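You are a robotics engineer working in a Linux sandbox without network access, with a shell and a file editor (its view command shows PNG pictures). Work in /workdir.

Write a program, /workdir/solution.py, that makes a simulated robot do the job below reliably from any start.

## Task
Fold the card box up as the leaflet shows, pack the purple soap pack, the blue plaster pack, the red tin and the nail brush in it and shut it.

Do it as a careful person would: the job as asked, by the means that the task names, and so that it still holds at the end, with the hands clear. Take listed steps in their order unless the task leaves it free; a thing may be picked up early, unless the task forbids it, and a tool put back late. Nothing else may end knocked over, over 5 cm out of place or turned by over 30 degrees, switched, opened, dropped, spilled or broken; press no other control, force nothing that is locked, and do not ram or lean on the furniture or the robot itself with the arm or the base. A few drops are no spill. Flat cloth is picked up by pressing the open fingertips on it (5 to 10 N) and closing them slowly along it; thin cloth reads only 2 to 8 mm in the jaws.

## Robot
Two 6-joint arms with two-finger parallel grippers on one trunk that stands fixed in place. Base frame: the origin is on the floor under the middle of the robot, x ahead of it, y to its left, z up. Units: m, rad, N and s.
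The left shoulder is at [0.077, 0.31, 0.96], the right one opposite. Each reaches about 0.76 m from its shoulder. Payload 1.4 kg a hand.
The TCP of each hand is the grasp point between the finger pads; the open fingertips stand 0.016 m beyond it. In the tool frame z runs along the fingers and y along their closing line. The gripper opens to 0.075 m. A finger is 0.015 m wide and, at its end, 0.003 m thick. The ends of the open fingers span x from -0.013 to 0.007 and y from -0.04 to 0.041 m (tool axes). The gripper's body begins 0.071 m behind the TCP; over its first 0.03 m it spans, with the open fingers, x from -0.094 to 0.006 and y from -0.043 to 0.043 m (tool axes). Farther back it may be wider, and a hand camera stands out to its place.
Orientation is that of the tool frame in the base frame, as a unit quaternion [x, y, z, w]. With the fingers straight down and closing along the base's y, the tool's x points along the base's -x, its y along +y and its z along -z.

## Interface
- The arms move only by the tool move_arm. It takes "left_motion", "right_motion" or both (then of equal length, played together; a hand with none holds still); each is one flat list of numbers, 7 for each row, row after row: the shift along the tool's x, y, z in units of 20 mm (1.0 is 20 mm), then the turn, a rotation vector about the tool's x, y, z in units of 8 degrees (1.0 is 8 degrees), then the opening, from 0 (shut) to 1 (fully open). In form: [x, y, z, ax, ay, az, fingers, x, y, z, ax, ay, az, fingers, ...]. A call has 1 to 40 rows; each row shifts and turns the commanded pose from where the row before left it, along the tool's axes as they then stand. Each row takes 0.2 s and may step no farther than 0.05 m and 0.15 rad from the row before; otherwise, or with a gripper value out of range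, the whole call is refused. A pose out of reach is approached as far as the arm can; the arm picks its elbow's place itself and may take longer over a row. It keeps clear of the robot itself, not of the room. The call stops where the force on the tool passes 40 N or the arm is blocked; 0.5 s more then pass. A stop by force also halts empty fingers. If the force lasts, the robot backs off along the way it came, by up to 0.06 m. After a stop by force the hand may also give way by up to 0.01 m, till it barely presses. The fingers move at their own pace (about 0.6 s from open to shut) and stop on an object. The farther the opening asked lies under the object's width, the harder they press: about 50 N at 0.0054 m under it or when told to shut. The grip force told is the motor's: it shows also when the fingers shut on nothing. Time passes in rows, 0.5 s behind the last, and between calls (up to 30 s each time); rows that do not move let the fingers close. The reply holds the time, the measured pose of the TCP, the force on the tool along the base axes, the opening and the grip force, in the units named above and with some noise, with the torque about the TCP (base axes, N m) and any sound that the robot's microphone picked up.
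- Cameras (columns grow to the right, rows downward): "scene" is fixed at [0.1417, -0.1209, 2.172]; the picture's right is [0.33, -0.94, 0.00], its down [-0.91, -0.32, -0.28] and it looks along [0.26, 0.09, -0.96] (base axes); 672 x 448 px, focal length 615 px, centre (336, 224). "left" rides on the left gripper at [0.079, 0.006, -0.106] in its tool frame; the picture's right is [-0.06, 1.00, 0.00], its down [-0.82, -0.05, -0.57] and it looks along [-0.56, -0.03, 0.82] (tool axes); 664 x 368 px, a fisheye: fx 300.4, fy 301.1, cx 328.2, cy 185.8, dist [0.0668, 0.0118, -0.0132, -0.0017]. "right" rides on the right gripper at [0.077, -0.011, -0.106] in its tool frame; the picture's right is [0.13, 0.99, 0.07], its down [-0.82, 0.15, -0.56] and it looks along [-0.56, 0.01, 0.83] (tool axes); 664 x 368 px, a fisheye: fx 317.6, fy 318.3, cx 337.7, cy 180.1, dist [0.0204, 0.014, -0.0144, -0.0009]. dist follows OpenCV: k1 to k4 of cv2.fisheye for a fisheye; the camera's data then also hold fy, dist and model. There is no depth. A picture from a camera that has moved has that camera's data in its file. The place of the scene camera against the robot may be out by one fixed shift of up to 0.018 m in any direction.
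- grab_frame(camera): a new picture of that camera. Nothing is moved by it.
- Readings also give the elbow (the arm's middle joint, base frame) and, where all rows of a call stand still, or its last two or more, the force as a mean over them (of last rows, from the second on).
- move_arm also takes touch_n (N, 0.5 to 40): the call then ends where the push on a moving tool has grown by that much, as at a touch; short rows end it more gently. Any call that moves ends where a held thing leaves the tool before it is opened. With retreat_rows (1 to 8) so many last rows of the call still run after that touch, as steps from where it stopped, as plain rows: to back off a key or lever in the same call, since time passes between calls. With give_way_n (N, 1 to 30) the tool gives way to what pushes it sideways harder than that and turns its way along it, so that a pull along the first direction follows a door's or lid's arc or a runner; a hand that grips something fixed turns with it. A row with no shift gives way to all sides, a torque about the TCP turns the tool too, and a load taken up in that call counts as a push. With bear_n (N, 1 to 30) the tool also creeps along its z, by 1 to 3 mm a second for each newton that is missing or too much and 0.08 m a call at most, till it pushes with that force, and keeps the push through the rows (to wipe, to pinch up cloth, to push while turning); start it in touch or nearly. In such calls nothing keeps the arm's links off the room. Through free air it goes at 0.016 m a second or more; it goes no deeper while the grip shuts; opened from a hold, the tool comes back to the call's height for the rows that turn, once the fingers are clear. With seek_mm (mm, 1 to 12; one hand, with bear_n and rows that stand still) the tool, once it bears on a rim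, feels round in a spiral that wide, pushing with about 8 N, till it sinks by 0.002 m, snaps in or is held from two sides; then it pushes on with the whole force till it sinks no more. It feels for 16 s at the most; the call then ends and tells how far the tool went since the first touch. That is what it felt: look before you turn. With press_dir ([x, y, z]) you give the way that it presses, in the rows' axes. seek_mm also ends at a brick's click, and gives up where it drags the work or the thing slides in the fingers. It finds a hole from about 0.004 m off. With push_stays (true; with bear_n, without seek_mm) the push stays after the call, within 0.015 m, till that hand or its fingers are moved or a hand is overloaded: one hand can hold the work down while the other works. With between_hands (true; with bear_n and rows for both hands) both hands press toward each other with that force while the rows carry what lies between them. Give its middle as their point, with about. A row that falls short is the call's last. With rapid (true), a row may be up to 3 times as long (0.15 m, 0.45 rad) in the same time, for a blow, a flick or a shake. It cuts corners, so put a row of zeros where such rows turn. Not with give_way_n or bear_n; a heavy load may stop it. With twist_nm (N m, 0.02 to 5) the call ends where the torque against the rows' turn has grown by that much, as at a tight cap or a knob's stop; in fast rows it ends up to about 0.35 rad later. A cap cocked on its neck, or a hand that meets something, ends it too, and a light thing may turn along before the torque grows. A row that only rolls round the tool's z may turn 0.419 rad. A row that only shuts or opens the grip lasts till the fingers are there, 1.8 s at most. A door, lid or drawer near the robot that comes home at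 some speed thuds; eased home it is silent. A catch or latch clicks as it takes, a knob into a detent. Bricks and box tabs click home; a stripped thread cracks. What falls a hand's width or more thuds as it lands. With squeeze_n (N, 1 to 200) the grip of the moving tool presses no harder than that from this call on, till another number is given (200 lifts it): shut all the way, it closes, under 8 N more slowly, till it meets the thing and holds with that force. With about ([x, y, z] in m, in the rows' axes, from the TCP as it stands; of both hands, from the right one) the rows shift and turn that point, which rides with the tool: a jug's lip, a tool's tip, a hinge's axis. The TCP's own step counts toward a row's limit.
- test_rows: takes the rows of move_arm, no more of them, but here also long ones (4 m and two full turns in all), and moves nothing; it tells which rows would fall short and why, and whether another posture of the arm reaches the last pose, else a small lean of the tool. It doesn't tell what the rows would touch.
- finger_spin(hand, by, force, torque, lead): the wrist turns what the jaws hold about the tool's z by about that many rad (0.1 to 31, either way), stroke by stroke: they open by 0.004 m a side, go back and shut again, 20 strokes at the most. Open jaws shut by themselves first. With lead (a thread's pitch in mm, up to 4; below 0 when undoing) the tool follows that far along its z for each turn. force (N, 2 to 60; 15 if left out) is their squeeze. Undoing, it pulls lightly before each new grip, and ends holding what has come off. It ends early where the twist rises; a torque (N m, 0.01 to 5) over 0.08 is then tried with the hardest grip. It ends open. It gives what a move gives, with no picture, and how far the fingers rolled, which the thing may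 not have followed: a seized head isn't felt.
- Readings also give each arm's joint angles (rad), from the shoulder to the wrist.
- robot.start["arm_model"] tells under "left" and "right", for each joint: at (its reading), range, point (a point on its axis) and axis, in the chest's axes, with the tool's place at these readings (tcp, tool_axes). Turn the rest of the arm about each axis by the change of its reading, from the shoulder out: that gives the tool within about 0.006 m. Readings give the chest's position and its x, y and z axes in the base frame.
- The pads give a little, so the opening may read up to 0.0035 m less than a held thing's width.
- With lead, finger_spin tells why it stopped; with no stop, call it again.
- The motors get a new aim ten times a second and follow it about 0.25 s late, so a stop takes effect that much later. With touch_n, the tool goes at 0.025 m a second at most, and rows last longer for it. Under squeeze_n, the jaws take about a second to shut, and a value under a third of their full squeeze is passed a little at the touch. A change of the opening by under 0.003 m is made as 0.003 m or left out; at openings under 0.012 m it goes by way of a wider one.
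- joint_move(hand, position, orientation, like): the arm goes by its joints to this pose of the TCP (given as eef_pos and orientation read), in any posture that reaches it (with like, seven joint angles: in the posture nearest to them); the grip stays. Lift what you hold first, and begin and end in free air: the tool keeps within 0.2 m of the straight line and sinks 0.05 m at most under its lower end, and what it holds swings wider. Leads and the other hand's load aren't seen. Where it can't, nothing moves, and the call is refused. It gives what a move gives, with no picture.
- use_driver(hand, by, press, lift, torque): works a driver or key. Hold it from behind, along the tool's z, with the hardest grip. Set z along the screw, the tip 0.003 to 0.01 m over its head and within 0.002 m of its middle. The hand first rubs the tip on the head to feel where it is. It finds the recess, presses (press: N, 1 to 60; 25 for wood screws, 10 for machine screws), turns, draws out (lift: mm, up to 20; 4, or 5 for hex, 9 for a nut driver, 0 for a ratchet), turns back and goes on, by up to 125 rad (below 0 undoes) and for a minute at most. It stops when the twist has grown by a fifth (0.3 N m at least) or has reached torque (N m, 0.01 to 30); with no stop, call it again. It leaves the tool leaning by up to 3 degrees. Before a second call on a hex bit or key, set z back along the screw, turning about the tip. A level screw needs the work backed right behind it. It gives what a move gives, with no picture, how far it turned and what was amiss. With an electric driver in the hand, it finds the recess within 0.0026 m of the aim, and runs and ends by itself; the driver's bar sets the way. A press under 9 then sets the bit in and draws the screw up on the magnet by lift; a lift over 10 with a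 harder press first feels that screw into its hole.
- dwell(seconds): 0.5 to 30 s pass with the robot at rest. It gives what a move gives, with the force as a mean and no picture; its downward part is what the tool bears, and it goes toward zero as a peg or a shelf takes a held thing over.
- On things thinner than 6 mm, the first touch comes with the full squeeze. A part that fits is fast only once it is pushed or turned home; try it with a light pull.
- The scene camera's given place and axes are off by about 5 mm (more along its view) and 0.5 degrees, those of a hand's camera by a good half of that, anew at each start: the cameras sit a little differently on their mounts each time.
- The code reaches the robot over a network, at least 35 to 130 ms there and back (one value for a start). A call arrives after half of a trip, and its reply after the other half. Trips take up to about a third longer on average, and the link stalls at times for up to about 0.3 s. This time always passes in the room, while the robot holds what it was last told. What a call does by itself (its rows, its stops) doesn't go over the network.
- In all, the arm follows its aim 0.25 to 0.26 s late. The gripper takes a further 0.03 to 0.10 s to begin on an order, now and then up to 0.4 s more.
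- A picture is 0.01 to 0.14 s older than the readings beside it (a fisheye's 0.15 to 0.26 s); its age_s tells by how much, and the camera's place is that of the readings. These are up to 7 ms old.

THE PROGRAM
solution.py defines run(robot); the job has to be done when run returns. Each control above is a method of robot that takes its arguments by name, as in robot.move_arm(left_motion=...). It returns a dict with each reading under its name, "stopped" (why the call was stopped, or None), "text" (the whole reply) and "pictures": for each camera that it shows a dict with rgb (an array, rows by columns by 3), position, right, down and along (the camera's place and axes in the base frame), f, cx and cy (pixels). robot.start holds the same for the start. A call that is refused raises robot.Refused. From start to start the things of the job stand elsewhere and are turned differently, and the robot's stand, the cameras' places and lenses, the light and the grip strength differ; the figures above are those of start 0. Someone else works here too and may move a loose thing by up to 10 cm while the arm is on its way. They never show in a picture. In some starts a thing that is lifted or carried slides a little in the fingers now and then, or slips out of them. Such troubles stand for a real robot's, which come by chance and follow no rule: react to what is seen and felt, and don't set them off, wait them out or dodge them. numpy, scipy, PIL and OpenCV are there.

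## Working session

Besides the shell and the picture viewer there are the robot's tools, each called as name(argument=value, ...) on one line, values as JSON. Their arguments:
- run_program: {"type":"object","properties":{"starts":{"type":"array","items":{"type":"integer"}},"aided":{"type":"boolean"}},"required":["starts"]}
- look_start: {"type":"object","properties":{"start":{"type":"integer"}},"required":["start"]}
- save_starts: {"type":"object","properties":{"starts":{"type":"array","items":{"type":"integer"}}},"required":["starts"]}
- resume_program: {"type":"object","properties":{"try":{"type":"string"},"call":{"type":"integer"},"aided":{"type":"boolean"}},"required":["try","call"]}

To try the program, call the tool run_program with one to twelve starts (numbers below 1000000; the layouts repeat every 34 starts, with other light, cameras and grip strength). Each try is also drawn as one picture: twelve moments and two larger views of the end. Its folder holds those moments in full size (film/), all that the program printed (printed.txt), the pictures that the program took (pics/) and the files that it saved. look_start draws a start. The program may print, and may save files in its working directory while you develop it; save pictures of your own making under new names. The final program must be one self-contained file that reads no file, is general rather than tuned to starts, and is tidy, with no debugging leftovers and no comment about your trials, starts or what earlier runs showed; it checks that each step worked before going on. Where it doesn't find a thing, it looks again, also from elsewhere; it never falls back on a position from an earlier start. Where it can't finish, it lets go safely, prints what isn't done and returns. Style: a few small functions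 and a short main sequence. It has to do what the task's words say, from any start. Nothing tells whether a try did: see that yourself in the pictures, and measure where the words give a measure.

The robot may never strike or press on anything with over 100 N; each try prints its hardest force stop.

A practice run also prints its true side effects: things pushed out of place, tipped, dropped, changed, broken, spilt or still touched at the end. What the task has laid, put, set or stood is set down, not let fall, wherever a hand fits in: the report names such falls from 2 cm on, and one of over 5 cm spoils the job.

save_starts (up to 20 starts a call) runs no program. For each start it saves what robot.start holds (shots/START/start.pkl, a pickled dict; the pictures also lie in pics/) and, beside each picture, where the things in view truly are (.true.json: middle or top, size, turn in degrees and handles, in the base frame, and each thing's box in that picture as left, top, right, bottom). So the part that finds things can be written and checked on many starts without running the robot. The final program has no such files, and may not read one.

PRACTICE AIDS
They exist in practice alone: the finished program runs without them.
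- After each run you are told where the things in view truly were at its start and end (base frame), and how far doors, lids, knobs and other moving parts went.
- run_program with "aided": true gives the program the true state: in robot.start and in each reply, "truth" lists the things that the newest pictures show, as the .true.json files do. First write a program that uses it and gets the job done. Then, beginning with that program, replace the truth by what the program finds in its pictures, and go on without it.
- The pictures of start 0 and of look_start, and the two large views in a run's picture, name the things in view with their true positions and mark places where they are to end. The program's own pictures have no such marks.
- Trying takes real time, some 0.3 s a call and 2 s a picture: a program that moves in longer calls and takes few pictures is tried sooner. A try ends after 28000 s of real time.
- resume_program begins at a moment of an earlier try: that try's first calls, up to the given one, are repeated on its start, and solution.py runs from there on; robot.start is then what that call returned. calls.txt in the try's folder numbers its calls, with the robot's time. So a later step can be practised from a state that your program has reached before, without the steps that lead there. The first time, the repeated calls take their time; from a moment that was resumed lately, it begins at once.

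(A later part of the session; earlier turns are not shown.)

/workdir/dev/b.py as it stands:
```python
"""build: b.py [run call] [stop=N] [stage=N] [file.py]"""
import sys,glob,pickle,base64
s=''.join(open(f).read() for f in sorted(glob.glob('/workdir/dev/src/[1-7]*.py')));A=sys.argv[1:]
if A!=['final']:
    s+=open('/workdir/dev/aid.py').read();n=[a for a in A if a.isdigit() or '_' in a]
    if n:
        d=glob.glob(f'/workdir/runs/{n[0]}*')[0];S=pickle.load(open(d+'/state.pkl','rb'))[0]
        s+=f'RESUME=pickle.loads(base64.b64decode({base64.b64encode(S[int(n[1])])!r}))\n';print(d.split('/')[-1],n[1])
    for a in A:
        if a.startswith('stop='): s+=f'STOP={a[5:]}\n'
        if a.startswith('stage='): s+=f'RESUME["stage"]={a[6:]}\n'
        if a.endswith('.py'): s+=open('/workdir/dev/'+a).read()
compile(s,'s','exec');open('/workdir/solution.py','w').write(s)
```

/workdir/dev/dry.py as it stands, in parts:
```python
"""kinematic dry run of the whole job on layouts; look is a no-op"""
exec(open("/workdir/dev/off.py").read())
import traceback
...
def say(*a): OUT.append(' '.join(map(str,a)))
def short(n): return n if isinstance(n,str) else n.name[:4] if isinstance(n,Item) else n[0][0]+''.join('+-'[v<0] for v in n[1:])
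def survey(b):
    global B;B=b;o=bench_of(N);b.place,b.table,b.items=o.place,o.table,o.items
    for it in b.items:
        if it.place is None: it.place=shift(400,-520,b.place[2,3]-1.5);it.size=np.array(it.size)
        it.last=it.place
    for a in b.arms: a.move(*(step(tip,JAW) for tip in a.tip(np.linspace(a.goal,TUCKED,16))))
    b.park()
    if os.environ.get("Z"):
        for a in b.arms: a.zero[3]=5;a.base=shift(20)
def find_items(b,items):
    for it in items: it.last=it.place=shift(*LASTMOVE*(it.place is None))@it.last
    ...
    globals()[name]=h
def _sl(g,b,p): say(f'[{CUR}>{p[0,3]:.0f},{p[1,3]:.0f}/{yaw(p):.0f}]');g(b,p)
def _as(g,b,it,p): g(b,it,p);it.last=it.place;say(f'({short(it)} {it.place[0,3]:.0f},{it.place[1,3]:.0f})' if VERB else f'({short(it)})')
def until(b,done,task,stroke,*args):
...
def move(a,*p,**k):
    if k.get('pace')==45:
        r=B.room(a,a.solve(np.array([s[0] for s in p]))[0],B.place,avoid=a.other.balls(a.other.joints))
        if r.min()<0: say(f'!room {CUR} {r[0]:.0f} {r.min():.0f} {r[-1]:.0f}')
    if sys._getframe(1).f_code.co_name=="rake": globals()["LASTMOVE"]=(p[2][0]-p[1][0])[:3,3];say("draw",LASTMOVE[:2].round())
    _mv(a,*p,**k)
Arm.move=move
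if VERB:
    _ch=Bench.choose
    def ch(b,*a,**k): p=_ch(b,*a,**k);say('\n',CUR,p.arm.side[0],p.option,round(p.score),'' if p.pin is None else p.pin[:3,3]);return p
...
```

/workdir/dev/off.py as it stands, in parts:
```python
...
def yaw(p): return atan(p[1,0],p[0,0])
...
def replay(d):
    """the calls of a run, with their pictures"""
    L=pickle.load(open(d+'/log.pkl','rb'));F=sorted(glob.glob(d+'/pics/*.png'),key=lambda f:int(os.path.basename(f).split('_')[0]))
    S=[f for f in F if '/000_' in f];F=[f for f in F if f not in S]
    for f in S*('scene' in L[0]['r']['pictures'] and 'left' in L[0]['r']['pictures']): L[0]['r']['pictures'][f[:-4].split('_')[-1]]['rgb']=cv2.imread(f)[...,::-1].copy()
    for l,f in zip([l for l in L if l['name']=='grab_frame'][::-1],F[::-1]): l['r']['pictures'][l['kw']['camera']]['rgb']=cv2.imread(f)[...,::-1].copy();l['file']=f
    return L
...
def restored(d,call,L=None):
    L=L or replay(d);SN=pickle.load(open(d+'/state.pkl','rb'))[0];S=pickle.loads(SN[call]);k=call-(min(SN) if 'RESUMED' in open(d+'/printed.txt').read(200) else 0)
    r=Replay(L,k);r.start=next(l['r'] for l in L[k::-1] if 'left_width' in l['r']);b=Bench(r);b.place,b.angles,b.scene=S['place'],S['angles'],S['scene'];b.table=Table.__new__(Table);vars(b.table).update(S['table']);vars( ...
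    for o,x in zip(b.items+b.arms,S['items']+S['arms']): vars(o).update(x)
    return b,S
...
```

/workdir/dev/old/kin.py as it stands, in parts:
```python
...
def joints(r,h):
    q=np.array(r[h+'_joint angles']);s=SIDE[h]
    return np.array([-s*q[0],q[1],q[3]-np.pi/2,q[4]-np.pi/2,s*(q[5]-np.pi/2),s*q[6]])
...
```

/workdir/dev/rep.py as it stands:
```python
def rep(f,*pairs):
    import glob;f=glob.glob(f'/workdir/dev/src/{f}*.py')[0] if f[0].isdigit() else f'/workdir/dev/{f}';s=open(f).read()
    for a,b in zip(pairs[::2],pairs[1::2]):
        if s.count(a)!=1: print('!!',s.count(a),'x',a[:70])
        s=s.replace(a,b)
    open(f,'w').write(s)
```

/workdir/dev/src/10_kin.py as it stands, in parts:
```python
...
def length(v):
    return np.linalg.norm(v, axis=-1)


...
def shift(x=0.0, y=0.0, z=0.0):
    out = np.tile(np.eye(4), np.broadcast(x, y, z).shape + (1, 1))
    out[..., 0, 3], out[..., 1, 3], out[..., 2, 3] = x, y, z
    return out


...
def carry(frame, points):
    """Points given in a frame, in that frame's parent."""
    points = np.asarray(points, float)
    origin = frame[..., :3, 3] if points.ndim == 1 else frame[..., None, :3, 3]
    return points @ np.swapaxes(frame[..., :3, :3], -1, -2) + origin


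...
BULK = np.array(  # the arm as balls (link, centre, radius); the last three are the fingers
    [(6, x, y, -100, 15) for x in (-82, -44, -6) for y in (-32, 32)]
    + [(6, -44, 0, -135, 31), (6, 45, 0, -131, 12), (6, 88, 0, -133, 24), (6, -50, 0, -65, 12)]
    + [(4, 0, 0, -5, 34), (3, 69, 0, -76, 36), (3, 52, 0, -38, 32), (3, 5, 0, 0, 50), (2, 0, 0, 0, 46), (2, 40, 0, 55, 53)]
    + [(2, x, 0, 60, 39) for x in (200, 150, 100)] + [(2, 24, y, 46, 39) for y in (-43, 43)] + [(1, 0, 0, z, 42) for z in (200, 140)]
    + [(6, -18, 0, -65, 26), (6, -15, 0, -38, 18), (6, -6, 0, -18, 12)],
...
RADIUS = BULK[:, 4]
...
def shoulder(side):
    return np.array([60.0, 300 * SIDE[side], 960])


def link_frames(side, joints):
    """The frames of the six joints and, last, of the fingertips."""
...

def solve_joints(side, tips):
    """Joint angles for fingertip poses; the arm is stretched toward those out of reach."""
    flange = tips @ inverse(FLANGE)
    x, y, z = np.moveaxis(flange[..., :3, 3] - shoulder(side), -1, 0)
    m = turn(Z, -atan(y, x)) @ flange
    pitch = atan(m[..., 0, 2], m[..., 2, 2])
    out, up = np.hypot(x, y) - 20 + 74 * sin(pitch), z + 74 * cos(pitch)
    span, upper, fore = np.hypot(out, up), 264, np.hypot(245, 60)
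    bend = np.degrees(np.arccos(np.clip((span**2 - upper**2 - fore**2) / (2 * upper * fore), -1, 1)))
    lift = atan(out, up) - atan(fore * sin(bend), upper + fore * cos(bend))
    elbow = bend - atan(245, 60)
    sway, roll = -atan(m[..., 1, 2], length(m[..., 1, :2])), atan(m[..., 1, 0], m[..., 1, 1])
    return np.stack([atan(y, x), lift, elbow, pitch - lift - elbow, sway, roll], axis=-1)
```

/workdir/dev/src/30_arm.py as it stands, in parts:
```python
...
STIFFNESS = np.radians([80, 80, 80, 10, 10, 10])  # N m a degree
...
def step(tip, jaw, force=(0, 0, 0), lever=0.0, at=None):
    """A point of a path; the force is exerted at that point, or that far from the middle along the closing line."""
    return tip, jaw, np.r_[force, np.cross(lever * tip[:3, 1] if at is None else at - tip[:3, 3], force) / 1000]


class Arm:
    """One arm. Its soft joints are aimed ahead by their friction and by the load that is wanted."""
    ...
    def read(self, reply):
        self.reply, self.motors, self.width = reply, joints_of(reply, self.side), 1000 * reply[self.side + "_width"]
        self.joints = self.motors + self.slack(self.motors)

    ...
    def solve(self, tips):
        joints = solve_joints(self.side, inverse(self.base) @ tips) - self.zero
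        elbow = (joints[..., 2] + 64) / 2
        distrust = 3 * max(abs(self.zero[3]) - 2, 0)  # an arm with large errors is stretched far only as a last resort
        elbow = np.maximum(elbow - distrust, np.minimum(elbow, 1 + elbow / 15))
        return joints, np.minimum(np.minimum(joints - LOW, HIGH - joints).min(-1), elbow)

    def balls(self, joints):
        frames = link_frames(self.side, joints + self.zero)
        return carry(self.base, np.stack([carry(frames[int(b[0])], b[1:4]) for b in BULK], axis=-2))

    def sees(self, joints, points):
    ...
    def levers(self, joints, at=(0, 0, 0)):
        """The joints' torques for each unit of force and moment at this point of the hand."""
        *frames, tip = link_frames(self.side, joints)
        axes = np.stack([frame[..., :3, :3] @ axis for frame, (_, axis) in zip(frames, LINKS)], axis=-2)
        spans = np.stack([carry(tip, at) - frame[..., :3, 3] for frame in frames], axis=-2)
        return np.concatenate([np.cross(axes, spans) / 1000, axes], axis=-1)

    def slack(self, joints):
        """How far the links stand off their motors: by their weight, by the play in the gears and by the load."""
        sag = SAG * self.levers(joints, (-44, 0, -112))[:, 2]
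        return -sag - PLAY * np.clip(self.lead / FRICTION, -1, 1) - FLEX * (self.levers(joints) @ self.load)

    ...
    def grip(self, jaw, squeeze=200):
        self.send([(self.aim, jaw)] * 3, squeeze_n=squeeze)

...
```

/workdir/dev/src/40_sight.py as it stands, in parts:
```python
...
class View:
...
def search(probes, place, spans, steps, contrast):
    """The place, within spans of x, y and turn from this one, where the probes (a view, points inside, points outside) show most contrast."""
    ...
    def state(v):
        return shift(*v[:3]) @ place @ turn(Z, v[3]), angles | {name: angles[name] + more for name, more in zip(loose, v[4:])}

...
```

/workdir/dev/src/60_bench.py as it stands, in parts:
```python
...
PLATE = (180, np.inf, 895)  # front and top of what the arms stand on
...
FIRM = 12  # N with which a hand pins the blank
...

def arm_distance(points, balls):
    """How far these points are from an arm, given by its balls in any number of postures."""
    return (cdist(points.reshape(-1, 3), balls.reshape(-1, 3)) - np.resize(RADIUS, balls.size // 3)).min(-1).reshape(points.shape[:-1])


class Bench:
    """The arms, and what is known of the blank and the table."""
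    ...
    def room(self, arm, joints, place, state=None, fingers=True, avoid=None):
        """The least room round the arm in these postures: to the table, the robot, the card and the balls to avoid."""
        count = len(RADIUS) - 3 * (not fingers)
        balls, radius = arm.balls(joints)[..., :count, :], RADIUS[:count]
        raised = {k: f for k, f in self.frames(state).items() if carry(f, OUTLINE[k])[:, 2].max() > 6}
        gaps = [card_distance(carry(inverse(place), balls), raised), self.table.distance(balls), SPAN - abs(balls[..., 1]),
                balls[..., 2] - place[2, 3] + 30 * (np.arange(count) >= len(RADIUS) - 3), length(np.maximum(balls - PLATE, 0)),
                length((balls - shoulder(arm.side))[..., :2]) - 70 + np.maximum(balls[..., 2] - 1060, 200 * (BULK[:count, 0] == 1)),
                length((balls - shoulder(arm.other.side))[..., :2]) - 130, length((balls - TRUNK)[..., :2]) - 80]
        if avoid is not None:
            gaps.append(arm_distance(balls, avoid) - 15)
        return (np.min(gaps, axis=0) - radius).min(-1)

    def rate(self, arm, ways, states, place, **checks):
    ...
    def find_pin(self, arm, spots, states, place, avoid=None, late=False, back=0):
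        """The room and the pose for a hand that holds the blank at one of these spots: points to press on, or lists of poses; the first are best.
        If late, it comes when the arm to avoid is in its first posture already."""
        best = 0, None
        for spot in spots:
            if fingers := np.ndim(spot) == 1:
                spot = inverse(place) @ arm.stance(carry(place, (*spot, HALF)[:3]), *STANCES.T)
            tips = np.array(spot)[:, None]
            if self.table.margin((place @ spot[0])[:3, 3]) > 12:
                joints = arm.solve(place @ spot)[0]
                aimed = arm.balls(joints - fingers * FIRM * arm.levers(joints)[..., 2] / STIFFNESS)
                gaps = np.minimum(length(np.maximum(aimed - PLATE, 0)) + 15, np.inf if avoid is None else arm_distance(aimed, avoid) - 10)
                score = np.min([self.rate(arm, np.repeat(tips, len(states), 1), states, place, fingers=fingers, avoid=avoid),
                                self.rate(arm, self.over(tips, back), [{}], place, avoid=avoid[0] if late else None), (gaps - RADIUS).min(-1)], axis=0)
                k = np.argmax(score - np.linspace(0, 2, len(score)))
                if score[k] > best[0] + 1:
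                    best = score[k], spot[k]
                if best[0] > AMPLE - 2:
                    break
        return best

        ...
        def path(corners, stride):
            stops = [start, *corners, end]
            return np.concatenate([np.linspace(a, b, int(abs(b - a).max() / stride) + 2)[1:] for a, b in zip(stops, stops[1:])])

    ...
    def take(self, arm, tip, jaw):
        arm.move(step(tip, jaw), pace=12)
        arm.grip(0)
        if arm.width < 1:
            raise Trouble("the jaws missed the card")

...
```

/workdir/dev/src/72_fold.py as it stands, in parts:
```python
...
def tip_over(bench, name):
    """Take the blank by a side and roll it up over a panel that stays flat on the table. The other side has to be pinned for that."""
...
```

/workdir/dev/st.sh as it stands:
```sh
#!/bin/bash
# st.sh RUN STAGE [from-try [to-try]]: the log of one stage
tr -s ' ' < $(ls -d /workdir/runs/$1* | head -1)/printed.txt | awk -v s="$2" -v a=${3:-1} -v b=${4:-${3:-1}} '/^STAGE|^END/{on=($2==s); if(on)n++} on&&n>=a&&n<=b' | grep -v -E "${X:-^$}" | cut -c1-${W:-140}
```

```bash
cd /workdir/dev; X='^  travel #[0-9]* \||withdraw|meet_edge|insist' W=130 ./st.sh 110_start442 2 1 3 | awk '/chose crack|chose raise/{on=1} on' | grep -E "STAGE|chose|look|fold|SLIDE|crack" | head -50;  X='^  travel #[0-9]* \||withdraw' W=130 ./st.sh 110_start442 3 1 2 | grep -E "STAGE|chose|look|fold|SLIDE"
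```

```text
 chose crack l 40 -1 55 sc5 65s
 look #149 moved -4,0/0 z749.8 err -4,1/-0.0 0s
 crack #156 |l -118,-38,-3 e5,2,-3 F-1,0,-24 w49.8
 crack #158 |l -128,-40,-6 e-5,0,-9 F0,-1,-21 w0.0
fold ('side', -1): the fingers lost the card's edge
 look #166 moved 12,4/2 z749.9 err -1,0/0.1 1s
STAGE 2 raise_side s- t309 #166 box=402,78/-174
 chose crack l 40 -1 55 sc7 0s
 look #172 moved -1,2/-0 z749.5 err -2,1/-0.1 0s
 crack #177 |l -120,-41,-3 e3,-1,-4 F-1,0,-25 w50.4
 crack #179 s-=5 |l -118,-41,-2 e5,-1,-5 F-2,1,-27 w48.6
 crack #180 s-=13 |l -118,-40,2 e4,0,-5 F-3,1,-27 w48.3
 crack #181 s-=22 |l -116,-40,6 e5,0,-5 F-3,1,-25 w48.0
 crack #183 box=393,80/-173 s-=4 |l -92,-49,-3 e28,-9,-17 F-4,1,-22 w0.0
 crack #183 |l -92,-49,-3 e28,-9,-17 F-4,1,-22 w0.0
fold ('side', -1): the fingers lost the card's edge
 look #194 moved 31,3/5 z750.0 err -1,1/-0.2 1s
STAGE 2 raise_side s- t365 #194 box=369,70/-169 s-=4
 SLIDE 376,73/-168 > 440,120/-166
 chose shove r 0 15 -1 -8 sc14 0s
 chose shove l 0 -15 1 -8 sc14 0s
 look #199 moved 0,1/-0 z749.5 err -1,2/-0.1 1s
 look #204 moved -2,-1/-0 z750.5 err -2,0/-0.5 0s
 look #226 moved 4,7/0 z750.3 err 1,3/-0.2 0s
 chose crack l 40 -1 55 sc10 45s
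 look #232 moved -4,0/0 z750.5 err -3,2/0.0 0s
 crack #238 box=423,106/-166 |l -117,-42,-4 e6,-2,-5 F0,0,-23 w49.8
 crack #240 s-=9 |l -116,-41,-3 e7,-1,-5 F-2,1,-26 w47.7
 crack #241 s-=16 |l -115,-42,1 e7,-2,-6 F-2,1,-26 w47.7
 crack #242 s-=25 |l -113,-41,4 e8,-1,-6 F-2,1,-23 w47.7
 crack #243 s-=34 |l -111,-40,8 e8,0,-6 F-1,0,-19 w47.4
 crack #244 box=423,106/-166 s-=42 |l -109,-39,12 e8,1,-5 F2,-2,-14 w47.1
 crack #245 s-=51 |l -107,-39,13 e7,1,-7 F3,-2,-12 w46.8
 crack #246 s-=60 |l -103,-40,16 e8,0,-7 F1,-1,-14 w46.8
 crack #248 box=424,107/-166 s-=32 |l -113,-40,8 e7,0,-6 F-2,0,-20 w46.8
 look #256 moved 5,0/1 z750.3 s-~29 err -1,0/0.1 1s
 chose __init__ l s- 0 -20 1 sc14 0s
 look #261 moved -4,3/0 z749.6 err -5,3/0.1 0s
 look #273 moved 8,0/0 z750.1 s-~82 err -1,0/0.2 1s
STAGE 3 tip_over s+ t531 #273 box=422,103/-166 s-=82 e-+=-1 e--=-1
 SLIDE 428,108/-164 > 520,60/162
 chose __init__ r s- -40 30 -1 sc14 0s
 look #278 moved -1,1/-0 z749.7 err -2,1/0.0 0s
 look #287 moved 7,1/-0 z750.2 err -1,2/0.5 0s
 chose __init__ l s- 0 0 1 sc3 pin 115,30,2 29s
 look #292 moved -2,-2/0 z749.0 err -3,0/0.3 0s
fold ('side', 1): the right hand fell short
 look #313 moved 1,0/-1 z750.3 s-~83 err 0,0/0.1 1s
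STAGE 3 tip_over s+ t611 #313 box=508,57/160 s-=82 e-+=-1 e--=-1
 chose __init__ r s- -20 30 -1 sc6 pin 115,-55,2 0s
 look #318 moved 0,1/-0 z749.0 err -1,1/-0.4 0s
 look #325 moved -16,-2/0 z750.2 err -1,1/-0.2 1s
 look #343 moved 14,-4/-1 z749.8 s+~54 s-~84 err -1,2/-0.2 1s
```

```bash
cd /workdir/dev; cat > /tmp/t.py <<'E'
import glob,re
for f in sorted(glob.glob('/workdir/runs/09[5-9]*/printed.txt')+glob.glob('/workdir/runs/1[01]*/printed.txt')):
    t=open(f).read()
    for m in re.finditer(r'STAGE 2 .*?(?=STAGE|END)',t,re.S):
        L=[' '.join(l.split()) for l in m[0].split('\n')];k=[i for i,l in enumerate(L) if l.startswith('take')]
        if k: print(f[14:26],*[re.sub(r'#\d+ (box=\S+ )?','',l)[4:62] for l in L[k[-1]:k[-1]+3]])
E
./py /tmp/t.py
```

```text
095_start102  |r -123,4,5 e1,4,0 F0,0,1 w68.2  s-=80 |r -108,-4,34 e16,-4,29 F-4,-2,-11 w2.2  s-=138 e-+=-3 e--=-3 |r -71,-4,25 e2,-4,5 F1,1,-1 w2.1
095_start112  |r 119,-3,21 e1,-3,-1 F0,0,0 w48.9  s+=84 |r 113,-1,30 e-6,-1,8 F1,0,-3 w2.1  s+=139 e++=-3 e+-=-3 |r 70,-3,20 e-3,-3,0 F2,1,-3 w2.1
095_start116  |r 125,-2,5 e1,-2,0 F0,0,2 w66.9  s+=83 |r 111,-2,28 e-13,-2,23 F2,1,-8 w2.3  s+=139 e++=-3 e+-=-3 |r 70,-1,20 e-3,-1,1 F1,0,-3 w2.3
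095_start131  |r 122,0,5 e-2,0,0 F1,0,-1 w67.8  s+=83 |r 114,2,27 e-9,2,22 F4,2,-12 w2.1  s+=138 e++=-3 e+-=-2 |r 70,3,19 e-4,3,-1 F2,0,-3 w2.1
095_start160  |r 121,0,2 e-3,0,-3 F0,0,1 w68.9  s+=82 |r 109,3,24 e-15,3,19 F3,2,-8 w2.1  s+=138 e++=-2 e+-=-2 |r 66,6,17 e-7,6,-2 F4,1,-6 w2.1
098_start121  |r 123,0,6 e-1,0,0 F0,0,-1 w67.3  s+=83 |r 109,-1,29 e-16,-1,23 F3,0,-9 w2.2  s+=139 e++=-3 e+-=-3 |r 70,-3,20 e-3,-3,0 F2,1,-4 w2.2
098_start122  |r 125,0,5 e1,0,0 F0,0,-2 w67.0  s+=83 |r 112,-1,29 e-12,-1,24 F2,1,-9 w2.2  s+=139 e++=-3 e+-=-3 |r 71,-2,21 e-2,-2,1 F2,1,-4 w2.2
098_start123  |r 122,-1,5 e-2,-1,0 F0,0,1 w68.2  s+=82 |r 105,-2,30 e-19,-2,24 F3,-1,-7 w2.2  s+=139 e++=-3 e+-=-3 |r 70,-2,20 e-4,-2,1 F2,0,-5 w2.2
098_start125  |r 121,-2,6 e-3,-2,-1 F0,0,3 w66.9  s+=83 |r 112,-1,27 e-12,-1,20 F2,0,-5 w2.2  s+=138 e++=-2 e+-=-3 |r 69,0,18 e-4,0,-2 F1,1,-2 w2.2
098_start127  |r 122,4,7 e-2,4,2 F0,-1,-5 w70.6  s+=84 |r 111,3,29 e-12,3,25 F2,-1,-10 w2.1  s+=139 e++=-3 e+-=-3 |r 68,-3,21 e-5,-3,1 F2,0,-5 w2.1
098_start153  |r 123,-1,5 e-1,-1,-1 F0,0,0 w68.0  s+=83 |r 114,4,29 e-10,4,23 F2,2,-9 w2.2  s+=138 e++=-2 e+-=-2 |r 68,3,21 e-5,3,1 F3,1,-6 w2.2
099_start132  |r 124,-3,3 e0,-3,-2 F0,0,1 w68.3  s+=83 |r 111,-4,27 e-13,-4,22 F2,1,-6 w2.0  s+=139 e++=-3 e+-=-3 |r 70,-2,19 e-3,-2,-1 F1,1,-4 w2.0
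099_start133  |r 123,-2,3 e-1,-2,-2 F0,0,1 w69.5  s+=82 |r 113,6,26 e-11,6,21 F3,2,-9 w2.2  s+=138 e++=-2 e+-=-2 |r 65,7,18 e-9,7,-1 F5,2,-7 w2.2
099_start134  |r 122,-2,18 e1,-2,-1 F0,0,0 w51.9  s+=84 |r 112,0,30 e-9,0,12 F2,0,-5 w2.1  s+=139 e++=-3 e+-=-3 |r 71,-1,20 e-2,-1,1 F1,0,-3 w2.1
099_start135  |r 121,-3,3 e-3,-3,-2 F0,1,-1 w68.4  s+=84 |r 119,5,22 e-5,5,17 F1,1,-7 w2.2  s+=137 e++=-2 e+-=-2 e-+=1 |r 65,3,16 e-8,3,-4 F2,0,-4 w2
106_start251  |r 123,-1,3 e-1,-1,-2 F0,0,1 w67.3  s+=83 |r 108,-2,28 e-16,-2,23 F3,0,-6 w2.1  s+=139 e++=-3 e+-=-3 |r 70,-4,19 e-3,-4,0 F1,0,-4 w2.2
108_start408  |l -122,-4,4 e2,-4,0 F0,1,-1 w69.2  s-=84 |l -120,0,27 e4,0,22 F-3,2,-10 w2.0  s-=139 e-+=-3 e--=-3 |l -70,1,19 e3,1,-1 F-1,0,-3 w2.2
110_start428  |r 122,0,3 e-1,0,0 F0,0,1 w69.8  s+=83 |r 110,-2,28 e-14,-2,24 F3,1,-8 w2.0  s+=138 e++=-3 e+-=-3 |r 70,-1,19 e-3,-1,0 F1,0,-3 w2.0
110_start429  |r 123,-1,3 e-1,-1,-2 F0,0,1 w68.8  s+=82 |r 110,-3,23 e-14,-3,18 F2,-1,-7 w2.2  s+=138 e++=-2 e+-=-2 |r 67,-3,16 e-7,-3,-4 F6,-1,-8 w2.2
110_start431  |r 120,2,7 e-4,2,1 F1,-1,-3 w67.8  s+=83 |r 111,2,28 e-13,2,22 F2,-1,-8 w2.2  s+=138 e++=-2 e+-=-2 |r 69,2,19 e-4,2,0 F0,1,-2 w2.2
110_start432  |r 121,-2,2 e-3,-2,-3 F0,0,0 w67.4 topped in row 1 (right hand): the force on the tool passed  s+=83 |r 113,4,29 e0,0,0 F0,0,0 w2.2
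110_start432  |r 123,36,15 e1,-4,-2 F0,1,1 w54.0  s+=83 |r 111,38,30 e-11,-2,14 F2,1,-5 w2.2  s+=139 e++=-3 e+-=-3 |r 70,37,20 e-3,-3,1 F1,1,-3 w2.2
110_start442  |l -123,-4,2 e1,-4,-3 F0,0,1 w66.9  s-=85 |l -121,0,23 e3,0,18 F-2,2,-8 w2.1  s-=138 e-+=-2 e--=-2 |l -67,1,16 e6,1,-4 F0,-1,-2 w2.1
```

```bash
cd /workdir/dev; cat > /tmp/t.py <<'E'
exec(open('/workdir/dev/off.py').read())
d='/workdir/runs/110_start442';L=replay(d)
_mv=Arm.move
def raw(x,j): return np.stack([carry(link_frames(x.side,j)[int(b[0])],b[1:4]) for b in BULK],-2)
def move(a,*p,**k):
    if k.get('pace')==45:
        J=a.solve(np.array([s[0] for s in p]))[0];av=a.other.balls(a.other.joints)
        r=(arm_distance(a.balls(J),av)-RADIUS).min(-1)
        if r.min()<60:
            print(a.side,'to',J[-1].round(),'other',a.other.joints.round(),a.other.goal.round(),solve_joints(a.other.side,a.other.aim).round());print(' cal',r.round().astype(int)[-14:])
            print(' raw',(arm_distance(raw(a,J),raw(a.other,a.other.joints))-RADIUS).min(-1).round().astype(int)[-14:])
            M=np.array([j-a.slack(j) for j in J])
            print(' mot',(arm_distance(raw(a,M),raw(a.other,a.other.motors))-RADIUS).min(-1).round().astype(int)[-14:])
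            print(' aim',(arm_distance(raw(a,M),raw(a.other,solve_joints(a.other.side,a.other.aim)))-RADIUS).min(-1).round().astype(int)[-14:])
    try: _mv(a,*p,**k)
    except Trouble:
        for nm,f in(('cal',lambda x:x.balls(x.joints)),('raw',lambda x:raw(x,x.motors))):
            D=cdist(f(a),f(a.other))-RADIUS[:,None]-RADIUS;i,j=np.unravel_index(D.argmin(),D.shape);print(' STOP',nm,D.min().round(),BULK[i],BULK[j],a.joints.round())
        raise
Arm.move=move
for call in (273,):
    B,S=restored(d,call,L)
    for a in B.arms: print(a.side,a.zero,(a.base@shift(*shoulder(a.side)))[:3,3]-shoulder(a.side))
    try: tip_over(B,('side',1))
    except Trouble as t: print(t)
E
./py /tmp/t.py; grep -n "balls(" src/*.py | cut -c1-170
```

```text
left [ 1.1 -0.3  0.2  5.2 -0.7 -1.1] [25.2 -1.4  4.2]
right [ 1.3  0.2  0.1  1.3 -0.1 -2.3] [22.4 -5.6  8.1]
right to [  64.   37.   25. -106.  -32.   58.] other [-34.  70. -41. -55.   6. -76.] [-34.  70. -42. -54.   6. -75.] [-33.  71. -43. -55.   5. -76.]
 cal [ 89 102 114 125  91  61  37  24  18  13  21  24  17  16]
 raw [ 78  90 104 120  86  53  26  10   4   0   5  17  13   6]
 mot [ 80  92 106 121  88  55  28  11   5   1   5  16  12   4]
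 aim [ 86  99 113 127  92  60  33  17   9   1   5  13   8   0]
 STOP cal 23.0 [  3.  69.   0. -76.  36.] [ 3.  5.  0.  0. 50.] [  36.   32.   28. -104.  -33.   56.]
 STOP raw 8.0 [  3.  69.   0. -76.  36.] [ 3.  5.  0.  0. 50.] [  36.   32.   28. -104.  -33.   56.]
the right hand fell short
src/30_arm.py:64:    def balls(self, joints):
src/60_bench.py:91:        balls, radius = arm.balls(joints)[..., :count, :], RADIUS[:count]
src/60_bench.py:126:                aimed = arm.balls(joints - fingers * FIRM * arm.levers(joints)[..., 2] / STIFFNESS)
src/60_bench.py:152:                    room, pin = self.find_pin(arm.other, spots, states, place, arm.balls(arm.solve(place @ ways[k])[0]), **pinning)
src/60_bench.py:182:        start, other, frames = arm.goal, arm.other.balls(arm.other.joints), self.frames()
src/65_survey.py:42:    joints = joints[bench.room(arm, joints, bench.place, avoid=arm.other.balls(arm.other.joints)) > 40]
src/72_fold.py:282:    pin = bench.find_pin(arm, rim_presses(), [{}], bench.place, holder.balls(holder.joints), back=50)[1]
```

```bash
cd /workdir/dev; cat > /tmp/ed.py <<'E'
import sys
sys.path.insert(0,'/workdir/dev')
from rep import rep
rep('10','''def solve_joints(side, tips):
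''','''def ball_centres(side, joints):
    frames = link_frames(side, joints)
    return np.stack([carry(frames[int(ball[0])], ball[1:4]) for ball in BULK], axis=-2)


def ball_gap(these, those):
    """The least gap from each of these sets of an arm's balls to any of those."""
    gaps = cdist(these.reshape(-1, 3), those.reshape(-1, 3)) - np.resize(RADIUS, those.size // 3)
    return (gaps.min(-1).reshape(these.shape[:-1]) - RADIUS[:these.shape[-2]]).min(-1)


def solve_joints(side, tips):
''')
rep('30','''        frames = link_frames(self.side, joints + self.zero)
        return carry(self.base, np.stack([carry(frames[int(b[0])], b[1:4]) for b in BULK], axis=-2))
''','''        return carry(self.base, ball_centres(self.side, joints + self.zero))

    def apart(self, joints, others, count=None):
        """The room from each of these postures to the other arm in any of those: as the arms truly stand, and as the robot reckons."""
        true = ball_gap(self.balls(joints)[..., :count, :], self.other.balls(others))
        reckoned = ball_gap(ball_centres(self.side, joints)[..., :count, :], ball_centres(self.other.side, others))
        return np.minimum(true - 14, reckoned - 7)
''')
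rep('60','''def arm_distance(points, balls):
    """How far these points are from an arm, given by its balls in any number of postures."""
    return (cdist(points.reshape(-1, 3), balls.reshape(-1, 3)) - np.resize(RADIUS, balls.size // 3)).min(-1).reshape(points.shape[:-1])


''','',
'the card and the balls to avoid."""','the card and the other arm in the postures to avoid."""',
'''        if avoid is not None:
            gaps.append(arm_distance(balls, avoid) - 15)
        return (np.min(gaps, axis=0) - radius).min(-1)
''','''        return np.minimum((np.min(gaps, axis=0) - radius).min(-1), np.inf if avoid is None else arm.apart(joints, avoid, count))
''',
'''                aimed = arm.balls(joints - fingers * FIRM * arm.levers(joints)[..., 2] / STIFFNESS)
                gaps = np.minimum(length(np.maximum(aimed - PLATE, 0)) + 15, np.inf if avoid is None else arm_distance(aimed, avoid) - 10)
''','''                aimed = joints - fingers * FIRM * arm.levers(joints)[..., 2] / STIFFNESS
                gaps = np.minimum((length(np.maximum(arm.balls(aimed) - PLATE, 0)) - RADIUS).min(-1) + 15,
                                  np.inf if avoid is None else arm.apart(aimed, avoid) + 4)
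''',', (gaps - RADIUS).min(-1)], axis=0)',', gaps], axis=0)',
'arm.balls(arm.solve(place @ ways[k])[0]), **pinning','arm.solve(place @ ways[k])[0], **pinning',
'start, other, frames = arm.goal, arm.other.balls(arm.other.joints), self.frames()','start, other, frames = arm.goal, arm.other.joints, self.frames()')
rep('65','avoid=arm.other.balls(arm.other.joints)','avoid=arm.other.joints')
rep('72','holder.balls(holder.joints)','holder.joints')
rep('60','''        arm.move(step(tip, jaw), pace=12)
        arm.grip(0)
''','''        arm.move(step(tip, jaw), pace=12)
        arm.move(step(tip, 0), pace=8, squeeze_n=200)
        arm.grip(0)
''')
E
./py /tmp/ed.py
cat > /tmp/t.py <<'E'
import glob,pickle,re,numpy as np
np.set_printoptions(suppress=True,precision=1,linewidth=220)
C={}
for f in sorted(glob.glob('/workdir/runs/0[89]*/state.pkl')+glob.glob('/workdir/runs/1*/state.pkl')):
    S=pickle.load(open(f,'rb'))[0]
    if S:
        S=pickle.loads(S[min(S)]);C[int(re.search(r'start(\d+)',f)[1])%34]=dict(arms=[{k:a[k] for k in('zero','base','mount')} for a in S['arms']],offset=S['offset'],place=S['place'])
pickle.dump(C,open('/workdir/dev/cals.pkl','wb'));print(sorted(C));print([(k,round(v['arms'][0]['zero'][3]),round(v['arms'][1]['zero'][3])) for k,v in sorted(C.items())])
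E
./py /tmp/t.py
./py - <<'E'
s=open('/workdir/dev/dry.py').read()
s=s.replace('''    if os.environ.get("Z"):
        for a in b.arms: a.zero[3]=5;a.base=shift(20)
''','''    C=pickle.load(open('/workdir/dev/cals.pkl','rb'));K=sorted(C);z=int(os.environ.get("Z",0));c=C.get(N) if not z else C[K[(N+z)%len(K)]]
    if c:
        off=np.mean([(x['base']@shift(*shoulder(a.side)))[:3,3]-shoulder(a.side) for a,x in zip(b.arms,c['arms'])],0)*(1,1,0)*.4
        for a,x in zip(b.arms,c['arms']): vars(a).update(x);a.base=shift(*-off)@a.base
''').replace("if VERB:\n    _ch","_c0=Bench.choose\ndef c0(b,*a,**k):\n    p=_c0(b,*a,**k)\n    if p.score<4: say(f'~{CUR}:{p.score:.0f}')\n    return p\nBench.choose=c0\nif VERB:\n    _ch").replace("def _sl(g,b,p): say(f'[{CUR}>{p[0,3]:.0f},{p[1,3]:.0f}/{yaw(p):.0f}]')","def _sl(g,b,p): say(f'[{CUR}>{p[0,3]:.0f},{p[1,3]:.0f}/{yaw(p):.0f}]' if VERB else 's')").replace("if VERB else f'({short(it)})'","if VERB else 'a'")
open('/workdir/dev/dry.py','w').write(s)
E
(./py dry.py $(seq 0 16) > /tmp/d1.txt 2>&1 & ./py dry.py $(seq 17 33) > /tmp/d2.txt 2>&1; wait); cat /tmp/d1.txt /tmp/d2.txt | sed 's/ s/s/g'
```

```text
[0, 1, 2, 3, 5, 6, 7, 8, 9, 10, 11, 12, 13, 14, 15, 16, 17, 19, 20, 21, 23, 24, 25, 26, 28, 29, 30, 31, 32, 33]
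[(0, 5, 1), (1, 1, -2), (2, -1, -2), (3, 1, -2), (5, 3, -2), (6, 1, 1), (7, 2, -2), (8, 1, 5), (9, 2, -2), (10, -4, -3), (11, 2, 2), (12, 0, 2), (13, 2, 1), (14, 4, 1), (15, 3, -1), (16, 1, -3), (17, 3, 0), (19, -2, 0), (20, 0, -1), (21, -3, -1), (23, -2, -5), (24, -2, 2), (25, -3, -1), (26, 0, -1), (28, 2, 2), (29, 2, 4), (30, 2, -2), (31, 3, 3), (32, -4, -2), (33, -3, 1)]
0 0s CRASH  [('room', 92), ('apart', 69), ('balls', 65)] ValueError('operands could not be broadcast together withshapes (26,3) (6,) ')
1 0s CRASH  [('room', 92), ('apart', 69), ('balls', 65)] ValueError('operands could not be broadcast together withshapes (26,3) (6,) ')
2 0s CRASH  [('room', 92), ('apart', 69), ('balls', 65)] ValueError('operands could not be broadcast together withshapes (26,3) (6,) ')
3 0s CRASH  [('room', 92), ('apart', 69), ('balls', 65)] ValueError('operands could not be broadcast together withshapes (26,3) (6,) ')
4 0s CRASH  [('room', 92), ('apart', 69), ('balls', 65)] ValueError('operands could not be broadcast together withshapes (26,3) (6,) ')
5 0s CRASH  [('room', 92), ('apart', 69), ('balls', 65)] ValueError('operands could not be broadcast together withshapes (26,3) (6,) ')
6 0s CRASH  [('room', 92), ('apart', 69), ('balls', 65)] ValueError('operands could not be broadcast together withshapes (26,3) (6,) ')
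7 0s CRASH  [('room', 92), ('apart', 69), ('balls', 65)] ValueError('operands could not be broadcast together withshapes (26,3) (6,) ')
8 0s CRASH  [('room', 92), ('apart', 69), ('balls', 65)] ValueError('operands could not be broadcast together withshapes (26,3) (6,) ')
9 0s CRASH  [('room', 92), ('apart', 69), ('balls', 65)] ValueError('operands could not be broadcast together withshapes (26,3) (6,) ')
10 0s CRASH  [('room', 92), ('apart', 69), ('balls', 65)] ValueError('operands could not be broadcast together withshapes (26,3) (6,) ')
11 0s CRASH  [('room', 92), ('apart', 69), ('balls', 65)] ValueError('operands could not be broadcast together withshapes (26,3) (6,) ')
12 0s CRASH  [('room', 92), ('apart', 69), ('balls', 65)] ValueError('operands could not be broadcast together withshapes (26,3) (6,) ')
13 0s CRASH  [('room', 92), ('apart', 69), ('balls', 65)] ValueError('operands could not be broadcast together withshapes (26,3) (6,) ')
14 0s CRASH  [('room', 92), ('apart', 69), ('balls', 65)] ValueError('operands could not be broadcast together withshapes (26,3) (6,) ')
15 0s CRASH  [('room', 92), ('apart', 69), ('balls', 65)] ValueError('operands could not be broadcast together withshapes (26,3) (6,) ')
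16 0s CRASH  [('room', 92), ('apart', 69), ('balls', 65)] ValueError('operands could not be broadcast together withshapes (26,3) (6,) ')
17 0s CRASH  [('room', 92), ('apart', 69), ('balls', 65)] ValueError('operands could not be broadcast together withshapes (26,3) (6,) ')
18 0s CRASH  [('room', 92), ('apart', 69), ('balls', 65)] ValueError('operands could not be broadcast together withshapes (26,3) (6,) ')
19 0s CRASH  [('room', 92), ('apart', 69), ('balls', 65)] ValueError('operands could not be broadcast together withshapes (26,3) (6,) ')
20 0s CRASH  [('room', 92), ('apart', 69), ('balls', 65)] ValueError('operands could not be broadcast together withshapes (26,3) (6,) ')
21 0s CRASH  [('room', 92), ('apart', 69), ('balls', 65)] ValueError('operands could not be broadcast together withshapes (26,3) (6,) ')
22 0s CRASH  [('room', 92), ('apart', 69), ('balls', 65)] ValueError('operands could not be broadcast together withshapes (26,3) (6,) ')
23 0s CRASH  [('room', 92), ('apart', 69), ('balls', 65)] ValueError('operands could not be broadcast together withshapes (26,3) (6,) ')
24 0s CRASH  [('room', 92), ('apart', 69), ('balls', 65)] ValueError('operands could not be broadcast together withshapes (26,3) (6,) ')
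25 0s CRASH  [('room', 92), ('apart', 69), ('balls', 65)] ValueError('operands could not be broadcast together withshapes (26,3) (6,) ')
26 0s CRASH  [('room', 92), ('apart', 69), ('balls', 65)] ValueError('operands could not be broadcast together withshapes (26,3) (6,) ')
27 0s CRASH  [('room', 92), ('apart', 69), ('balls', 65)] ValueError('operands could not be broadcast together withshapes (26,3) (6,) ')
28 0s CRASH  [('room', 92), ('apart', 69), ('balls', 65)] ValueError('operands could not be broadcast together withshapes (26,3) (6,) ')
29 0s CRASH  [('room', 92), ('apart', 69), ('balls', 65)] ValueError('operands could not be broadcast together withshapes (26,3) (6,) ')
30 0s CRASH  [('room', 92), ('apart', 69), ('balls', 65)] ValueError('operands could not be broadcast together withshapes (26,3) (6,) ')
31 0s CRASH  [('room', 92), ('apart', 69), ('balls', 65)] ValueError('operands could not be broadcast together withshapes (26,3) (6,) ')
32 0s CRASH  [('room', 92), ('apart', 69), ('balls', 65)] ValueError('operands could not be broadcast together withshapes (26,3) (6,) ')
33 0s CRASH  [('room', 92), ('apart', 69), ('balls', 65)] ValueError('operands could not be broadcast together withshapes (26,3) (6,) ')
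```

```bash
cd /workdir/dev; sed -i 's/avoid=a.other.balls(a.other.joints)/avoid=a.other.joints/' dry.py
cat > dd.sh <<'E'
#!/bin/bash
# dd.sh layouts...: dry runs on both CPUs
cd /workdir/dev; printf '%s\n' "$@" | xargs -P2 -n2 ./py dry.py 2>&1 | sort -n | sed -E ':a;s/ ([sa]+) ([sa])( |$)/ \1\2\3/;ta' | cut -c1-260
E
chmod +x dd.sh; ./dd.sh $(seq 0 33) > /tmp/dd.txt; cat /tmp/dd.txt
```

```text
Still running in the background as job /tmp/bash_jobs.1000/aaa26312499d (pid 22913).
```

```bash
cat /tmp/dd.txt
```

```text
0 26s ssssasss CRASH press [('check_shut', 96), ('agreement', 113), ('<genexpr>', 113)] AttributeError("'int' object has no attribute 'match'")
1 73s aassss !room lock_ inner 42 -0 -0 !room lock_ inner -0 -0 51 ss CRASH press [('check_shut', 96), ('agreement', 113), ('<genexpr>', 113)] AttributeError("'int' object has no attribute 'match'")
2 78s sssss CRASH press [('check_shut', 96), ('agreement', 113), ('<genexpr>', 113)] AttributeError("'int' object has no attribute 'match'")
3 47s assssassss CRASH press [('check_shut', 96), ('agreement', 113), ('<genexpr>', 113)] AttributeError("'int' object has no attribute 'match'")
4 86s asaassssss CRASH press [('check_shut', 96), ('agreement', 113), ('<genexpr>', 113)] AttributeError("'int' object has no attribute 'match'")
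5 80s saasssss !room twist w- -6 -6 46 sss CRASH press [('check_shut', 96), ('agreement', 113), ('<genexpr>', 113)] AttributeError("'int' object has no attribute 'match'")
6 77s asassssss CRASH press [('check_shut', 96), ('agreement', 113), ('<genexpr>', 113)] AttributeError("'int' object has no attribute 'match'")
7 40s asasssass CRASH press [('check_shut', 96), ('agreement', 113), ('<genexpr>', 113)] AttributeError("'int' object has no attribute 'match'")
8 22s sasssss !room lock_ inner 46 -3 -3 !room lock_ inner -3 -3 57 sss CRASH press [('check_shut', 96), ('agreement', 113), ('<genexpr>', 113)] AttributeError("'int' object has no attribute 'match'")
9 44s aasasssss CRASH press [('check_shut', 96), ('agreement', 113), ('<genexpr>', 113)] AttributeError("'int' object has no attribute 'match'")
10 87s draw [-92.  40.] aasssss !room twist w+ -6 -6 47 ss CRASH press [('check_shut', 96), ('agreement', 113), ('<genexpr>', 113)] AttributeError("'int' object has no attribute 'match'")
11 76s asaasssss CRASH press [('check_shut', 96), ('agreement', 113), ('<genexpr>', 113)] AttributeError("'int' object has no attribute 'match'")
12 23s sasasssss CRASH press [('check_shut', 96), ('agreement', 113), ('<genexpr>', 113)] AttributeError("'int' object has no attribute 'match'")
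13 70s assasss CRASH press [('check_shut', 96), ('agreement', 113), ('<genexpr>', 113)] AttributeError("'int' object has no attribute 'match'")
14 121s assssssss CRASH press [('check_shut', 96), ('agreement', 113), ('<genexpr>', 113)] AttributeError("'int' object has no attribute 'match'")
15 96s asasasssssss CRASH press [('check_shut', 96), ('agreement', 113), ('<genexpr>', 113)] AttributeError("'int' object has no attribute 'match'")
16 93s assss !room lock_ inner 41 -2 -2 !room lock_ inner -2 -2 55 sss CRASH press [('check_shut', 96), ('agreement', 113), ('<genexpr>', 113)] AttributeError("'int' object has no attribute 'match'")
17 54s asasssss CRASH press [('check_shut', 96), ('agreement', 113), ('<genexpr>', 113)] AttributeError("'int' object has no attribute 'match'")
18 28s aasssssass CRASH press [('check_shut', 96), ('agreement', 113), ('<genexpr>', 113)] AttributeError("'int' object has no attribute 'match'")
19 122s aassass CRASH press [('check_shut', 96), ('agreement', 113), ('<genexpr>', 113)] AttributeError("'int' object has no attribute 'match'")
20 81s ssssss CRASH press [('check_shut', 96), ('agreement', 113), ('<genexpr>', 113)] AttributeError("'int' object has no attribute 'match'")
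21 86s asassssas CRASH press [('check_shut', 96), ('agreement', 113), ('<genexpr>', 113)] AttributeError("'int' object has no attribute 'match'")
22 94s sasssssss CRASH press [('check_shut', 96), ('agreement', 113), ('<genexpr>', 113)] AttributeError("'int' object has no attribute 'match'")
23 67s asasss !room twist w+ -6 -6 48 sa CRASH press [('check_shut', 96), ('agreement', 113), ('<genexpr>', 113)] AttributeError("'int' object has no attribute 'match'")
24 42s a draw [-92.  38.] assssss CRASH press [('check_shut', 96), ('agreement', 113), ('<genexpr>', 113)] AttributeError("'int' object has no attribute 'match'")
25 66s aasssssss CRASH press [('check_shut', 96), ('agreement', 113), ('<genexpr>', 113)] AttributeError("'int' object has no attribute 'match'")
26 90s asassss CRASH press [('check_shut', 96), ('agreement', 113), ('<genexpr>', 113)] AttributeError("'int' object has no attribute 'match'")
27 84s assassssssss CRASH press [('check_shut', 96), ('agreement', 113), ('<genexpr>', 113)] AttributeError("'int' object has no attribute 'match'")
28 87s asssss CRASH press [('check_shut', 96), ('agreement', 113), ('<genexpr>', 113)] AttributeError("'int' object has no attribute 'match'")
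29 28s asassssas !room twist w+ -6 -6 55 ss CRASH press [('check_shut', 96), ('agreement', 113), ('<genexpr>', 113)] AttributeError("'int' object has no attribute 'match'")
30 55s assssss CRASH press [('check_shut', 96), ('agreement', 113), ('<genexpr>', 113)] AttributeError("'int' object has no attribute 'match'")
31 42s asssssss CRASH press [('check_shut', 96), ('agreement', 113), ('<genexpr>', 113)] AttributeError("'int' object has no attribute 'match'")
32 48s aasssss !room twist w+ -6 -6 51 sa CRASH press [('check_shut', 96), ('agreement', 113), ('<genexpr>', 113)] AttributeError("'int' object has no attribute 'match'")
33 66s aaasssssss CRASH press [('check_shut', 96), ('agreement', 113), ('<genexpr>', 113)] AttributeError("'int' object has no attribute 'match'")
```

```bash
cd /workdir/dev && ls && ls old && cp -r src old/src10 2>/dev/null; wc -l src/* && ./py b.py && wc -l ../solution.py
```

```text
aid.py
b.py
b.sh
c1.py
c2.py
c3.py
c4.py
c5.py
cal.py
cal0.py
cal1.py
cal16.py
cal2.py
cals.pkl
cam0.py
close.py
d.sh
dd.sh
dry.py
ds.sh
e1.py
edge.py
f1.py
f2.py
f3.py
feas.py
fin.py
fit0.py
lay.py
lg.py
meet.py
meet2.py
meet3.py
meet4.py
mont.py
off.py
old
p.sh
py
rep.py
self2.py
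self3.py
show.py
src
st.sh
study.py
sum.py
t1.py
t2.py
t3.py
t4.py
t5.py
t6.py
te.sh
tev.py
top.py
v.sh
wing.py
10_kin_scalar.py
70_fold_calipers.py
70_fold_ctx4.py
aid_old.py
base0.py
e
e1.py
e10.py
e11.py
e12.py
e13.py
e14.py
e15.py
e2.py
e3.py
e4.py
e5.py
e6.py
e7.py
e8.py
e9.py
geo.py
geo2.py
kin.py
kin0.py
kp.py
prim.py
proto.py
reach1.py
reach2.py
self0.py
self1.py
src1
src2
src3
src4
src5
src6
src7
src8
src9
   153 src/10_kin.py
    85 src/20_card.py
   210 src/30_arm.py
   210 src/40_sight.py
   131 src/45_items.py
    53 src/47_table.py
   268 src/60_bench.py
   113 src/65_survey.py
   140 src/70_handle.py
   300 src/72_fold.py
   153 src/75_pack.py
    97 src/78_shut.py
    75 src/79_main.py
  1988 total
2112 ../solution.py
```

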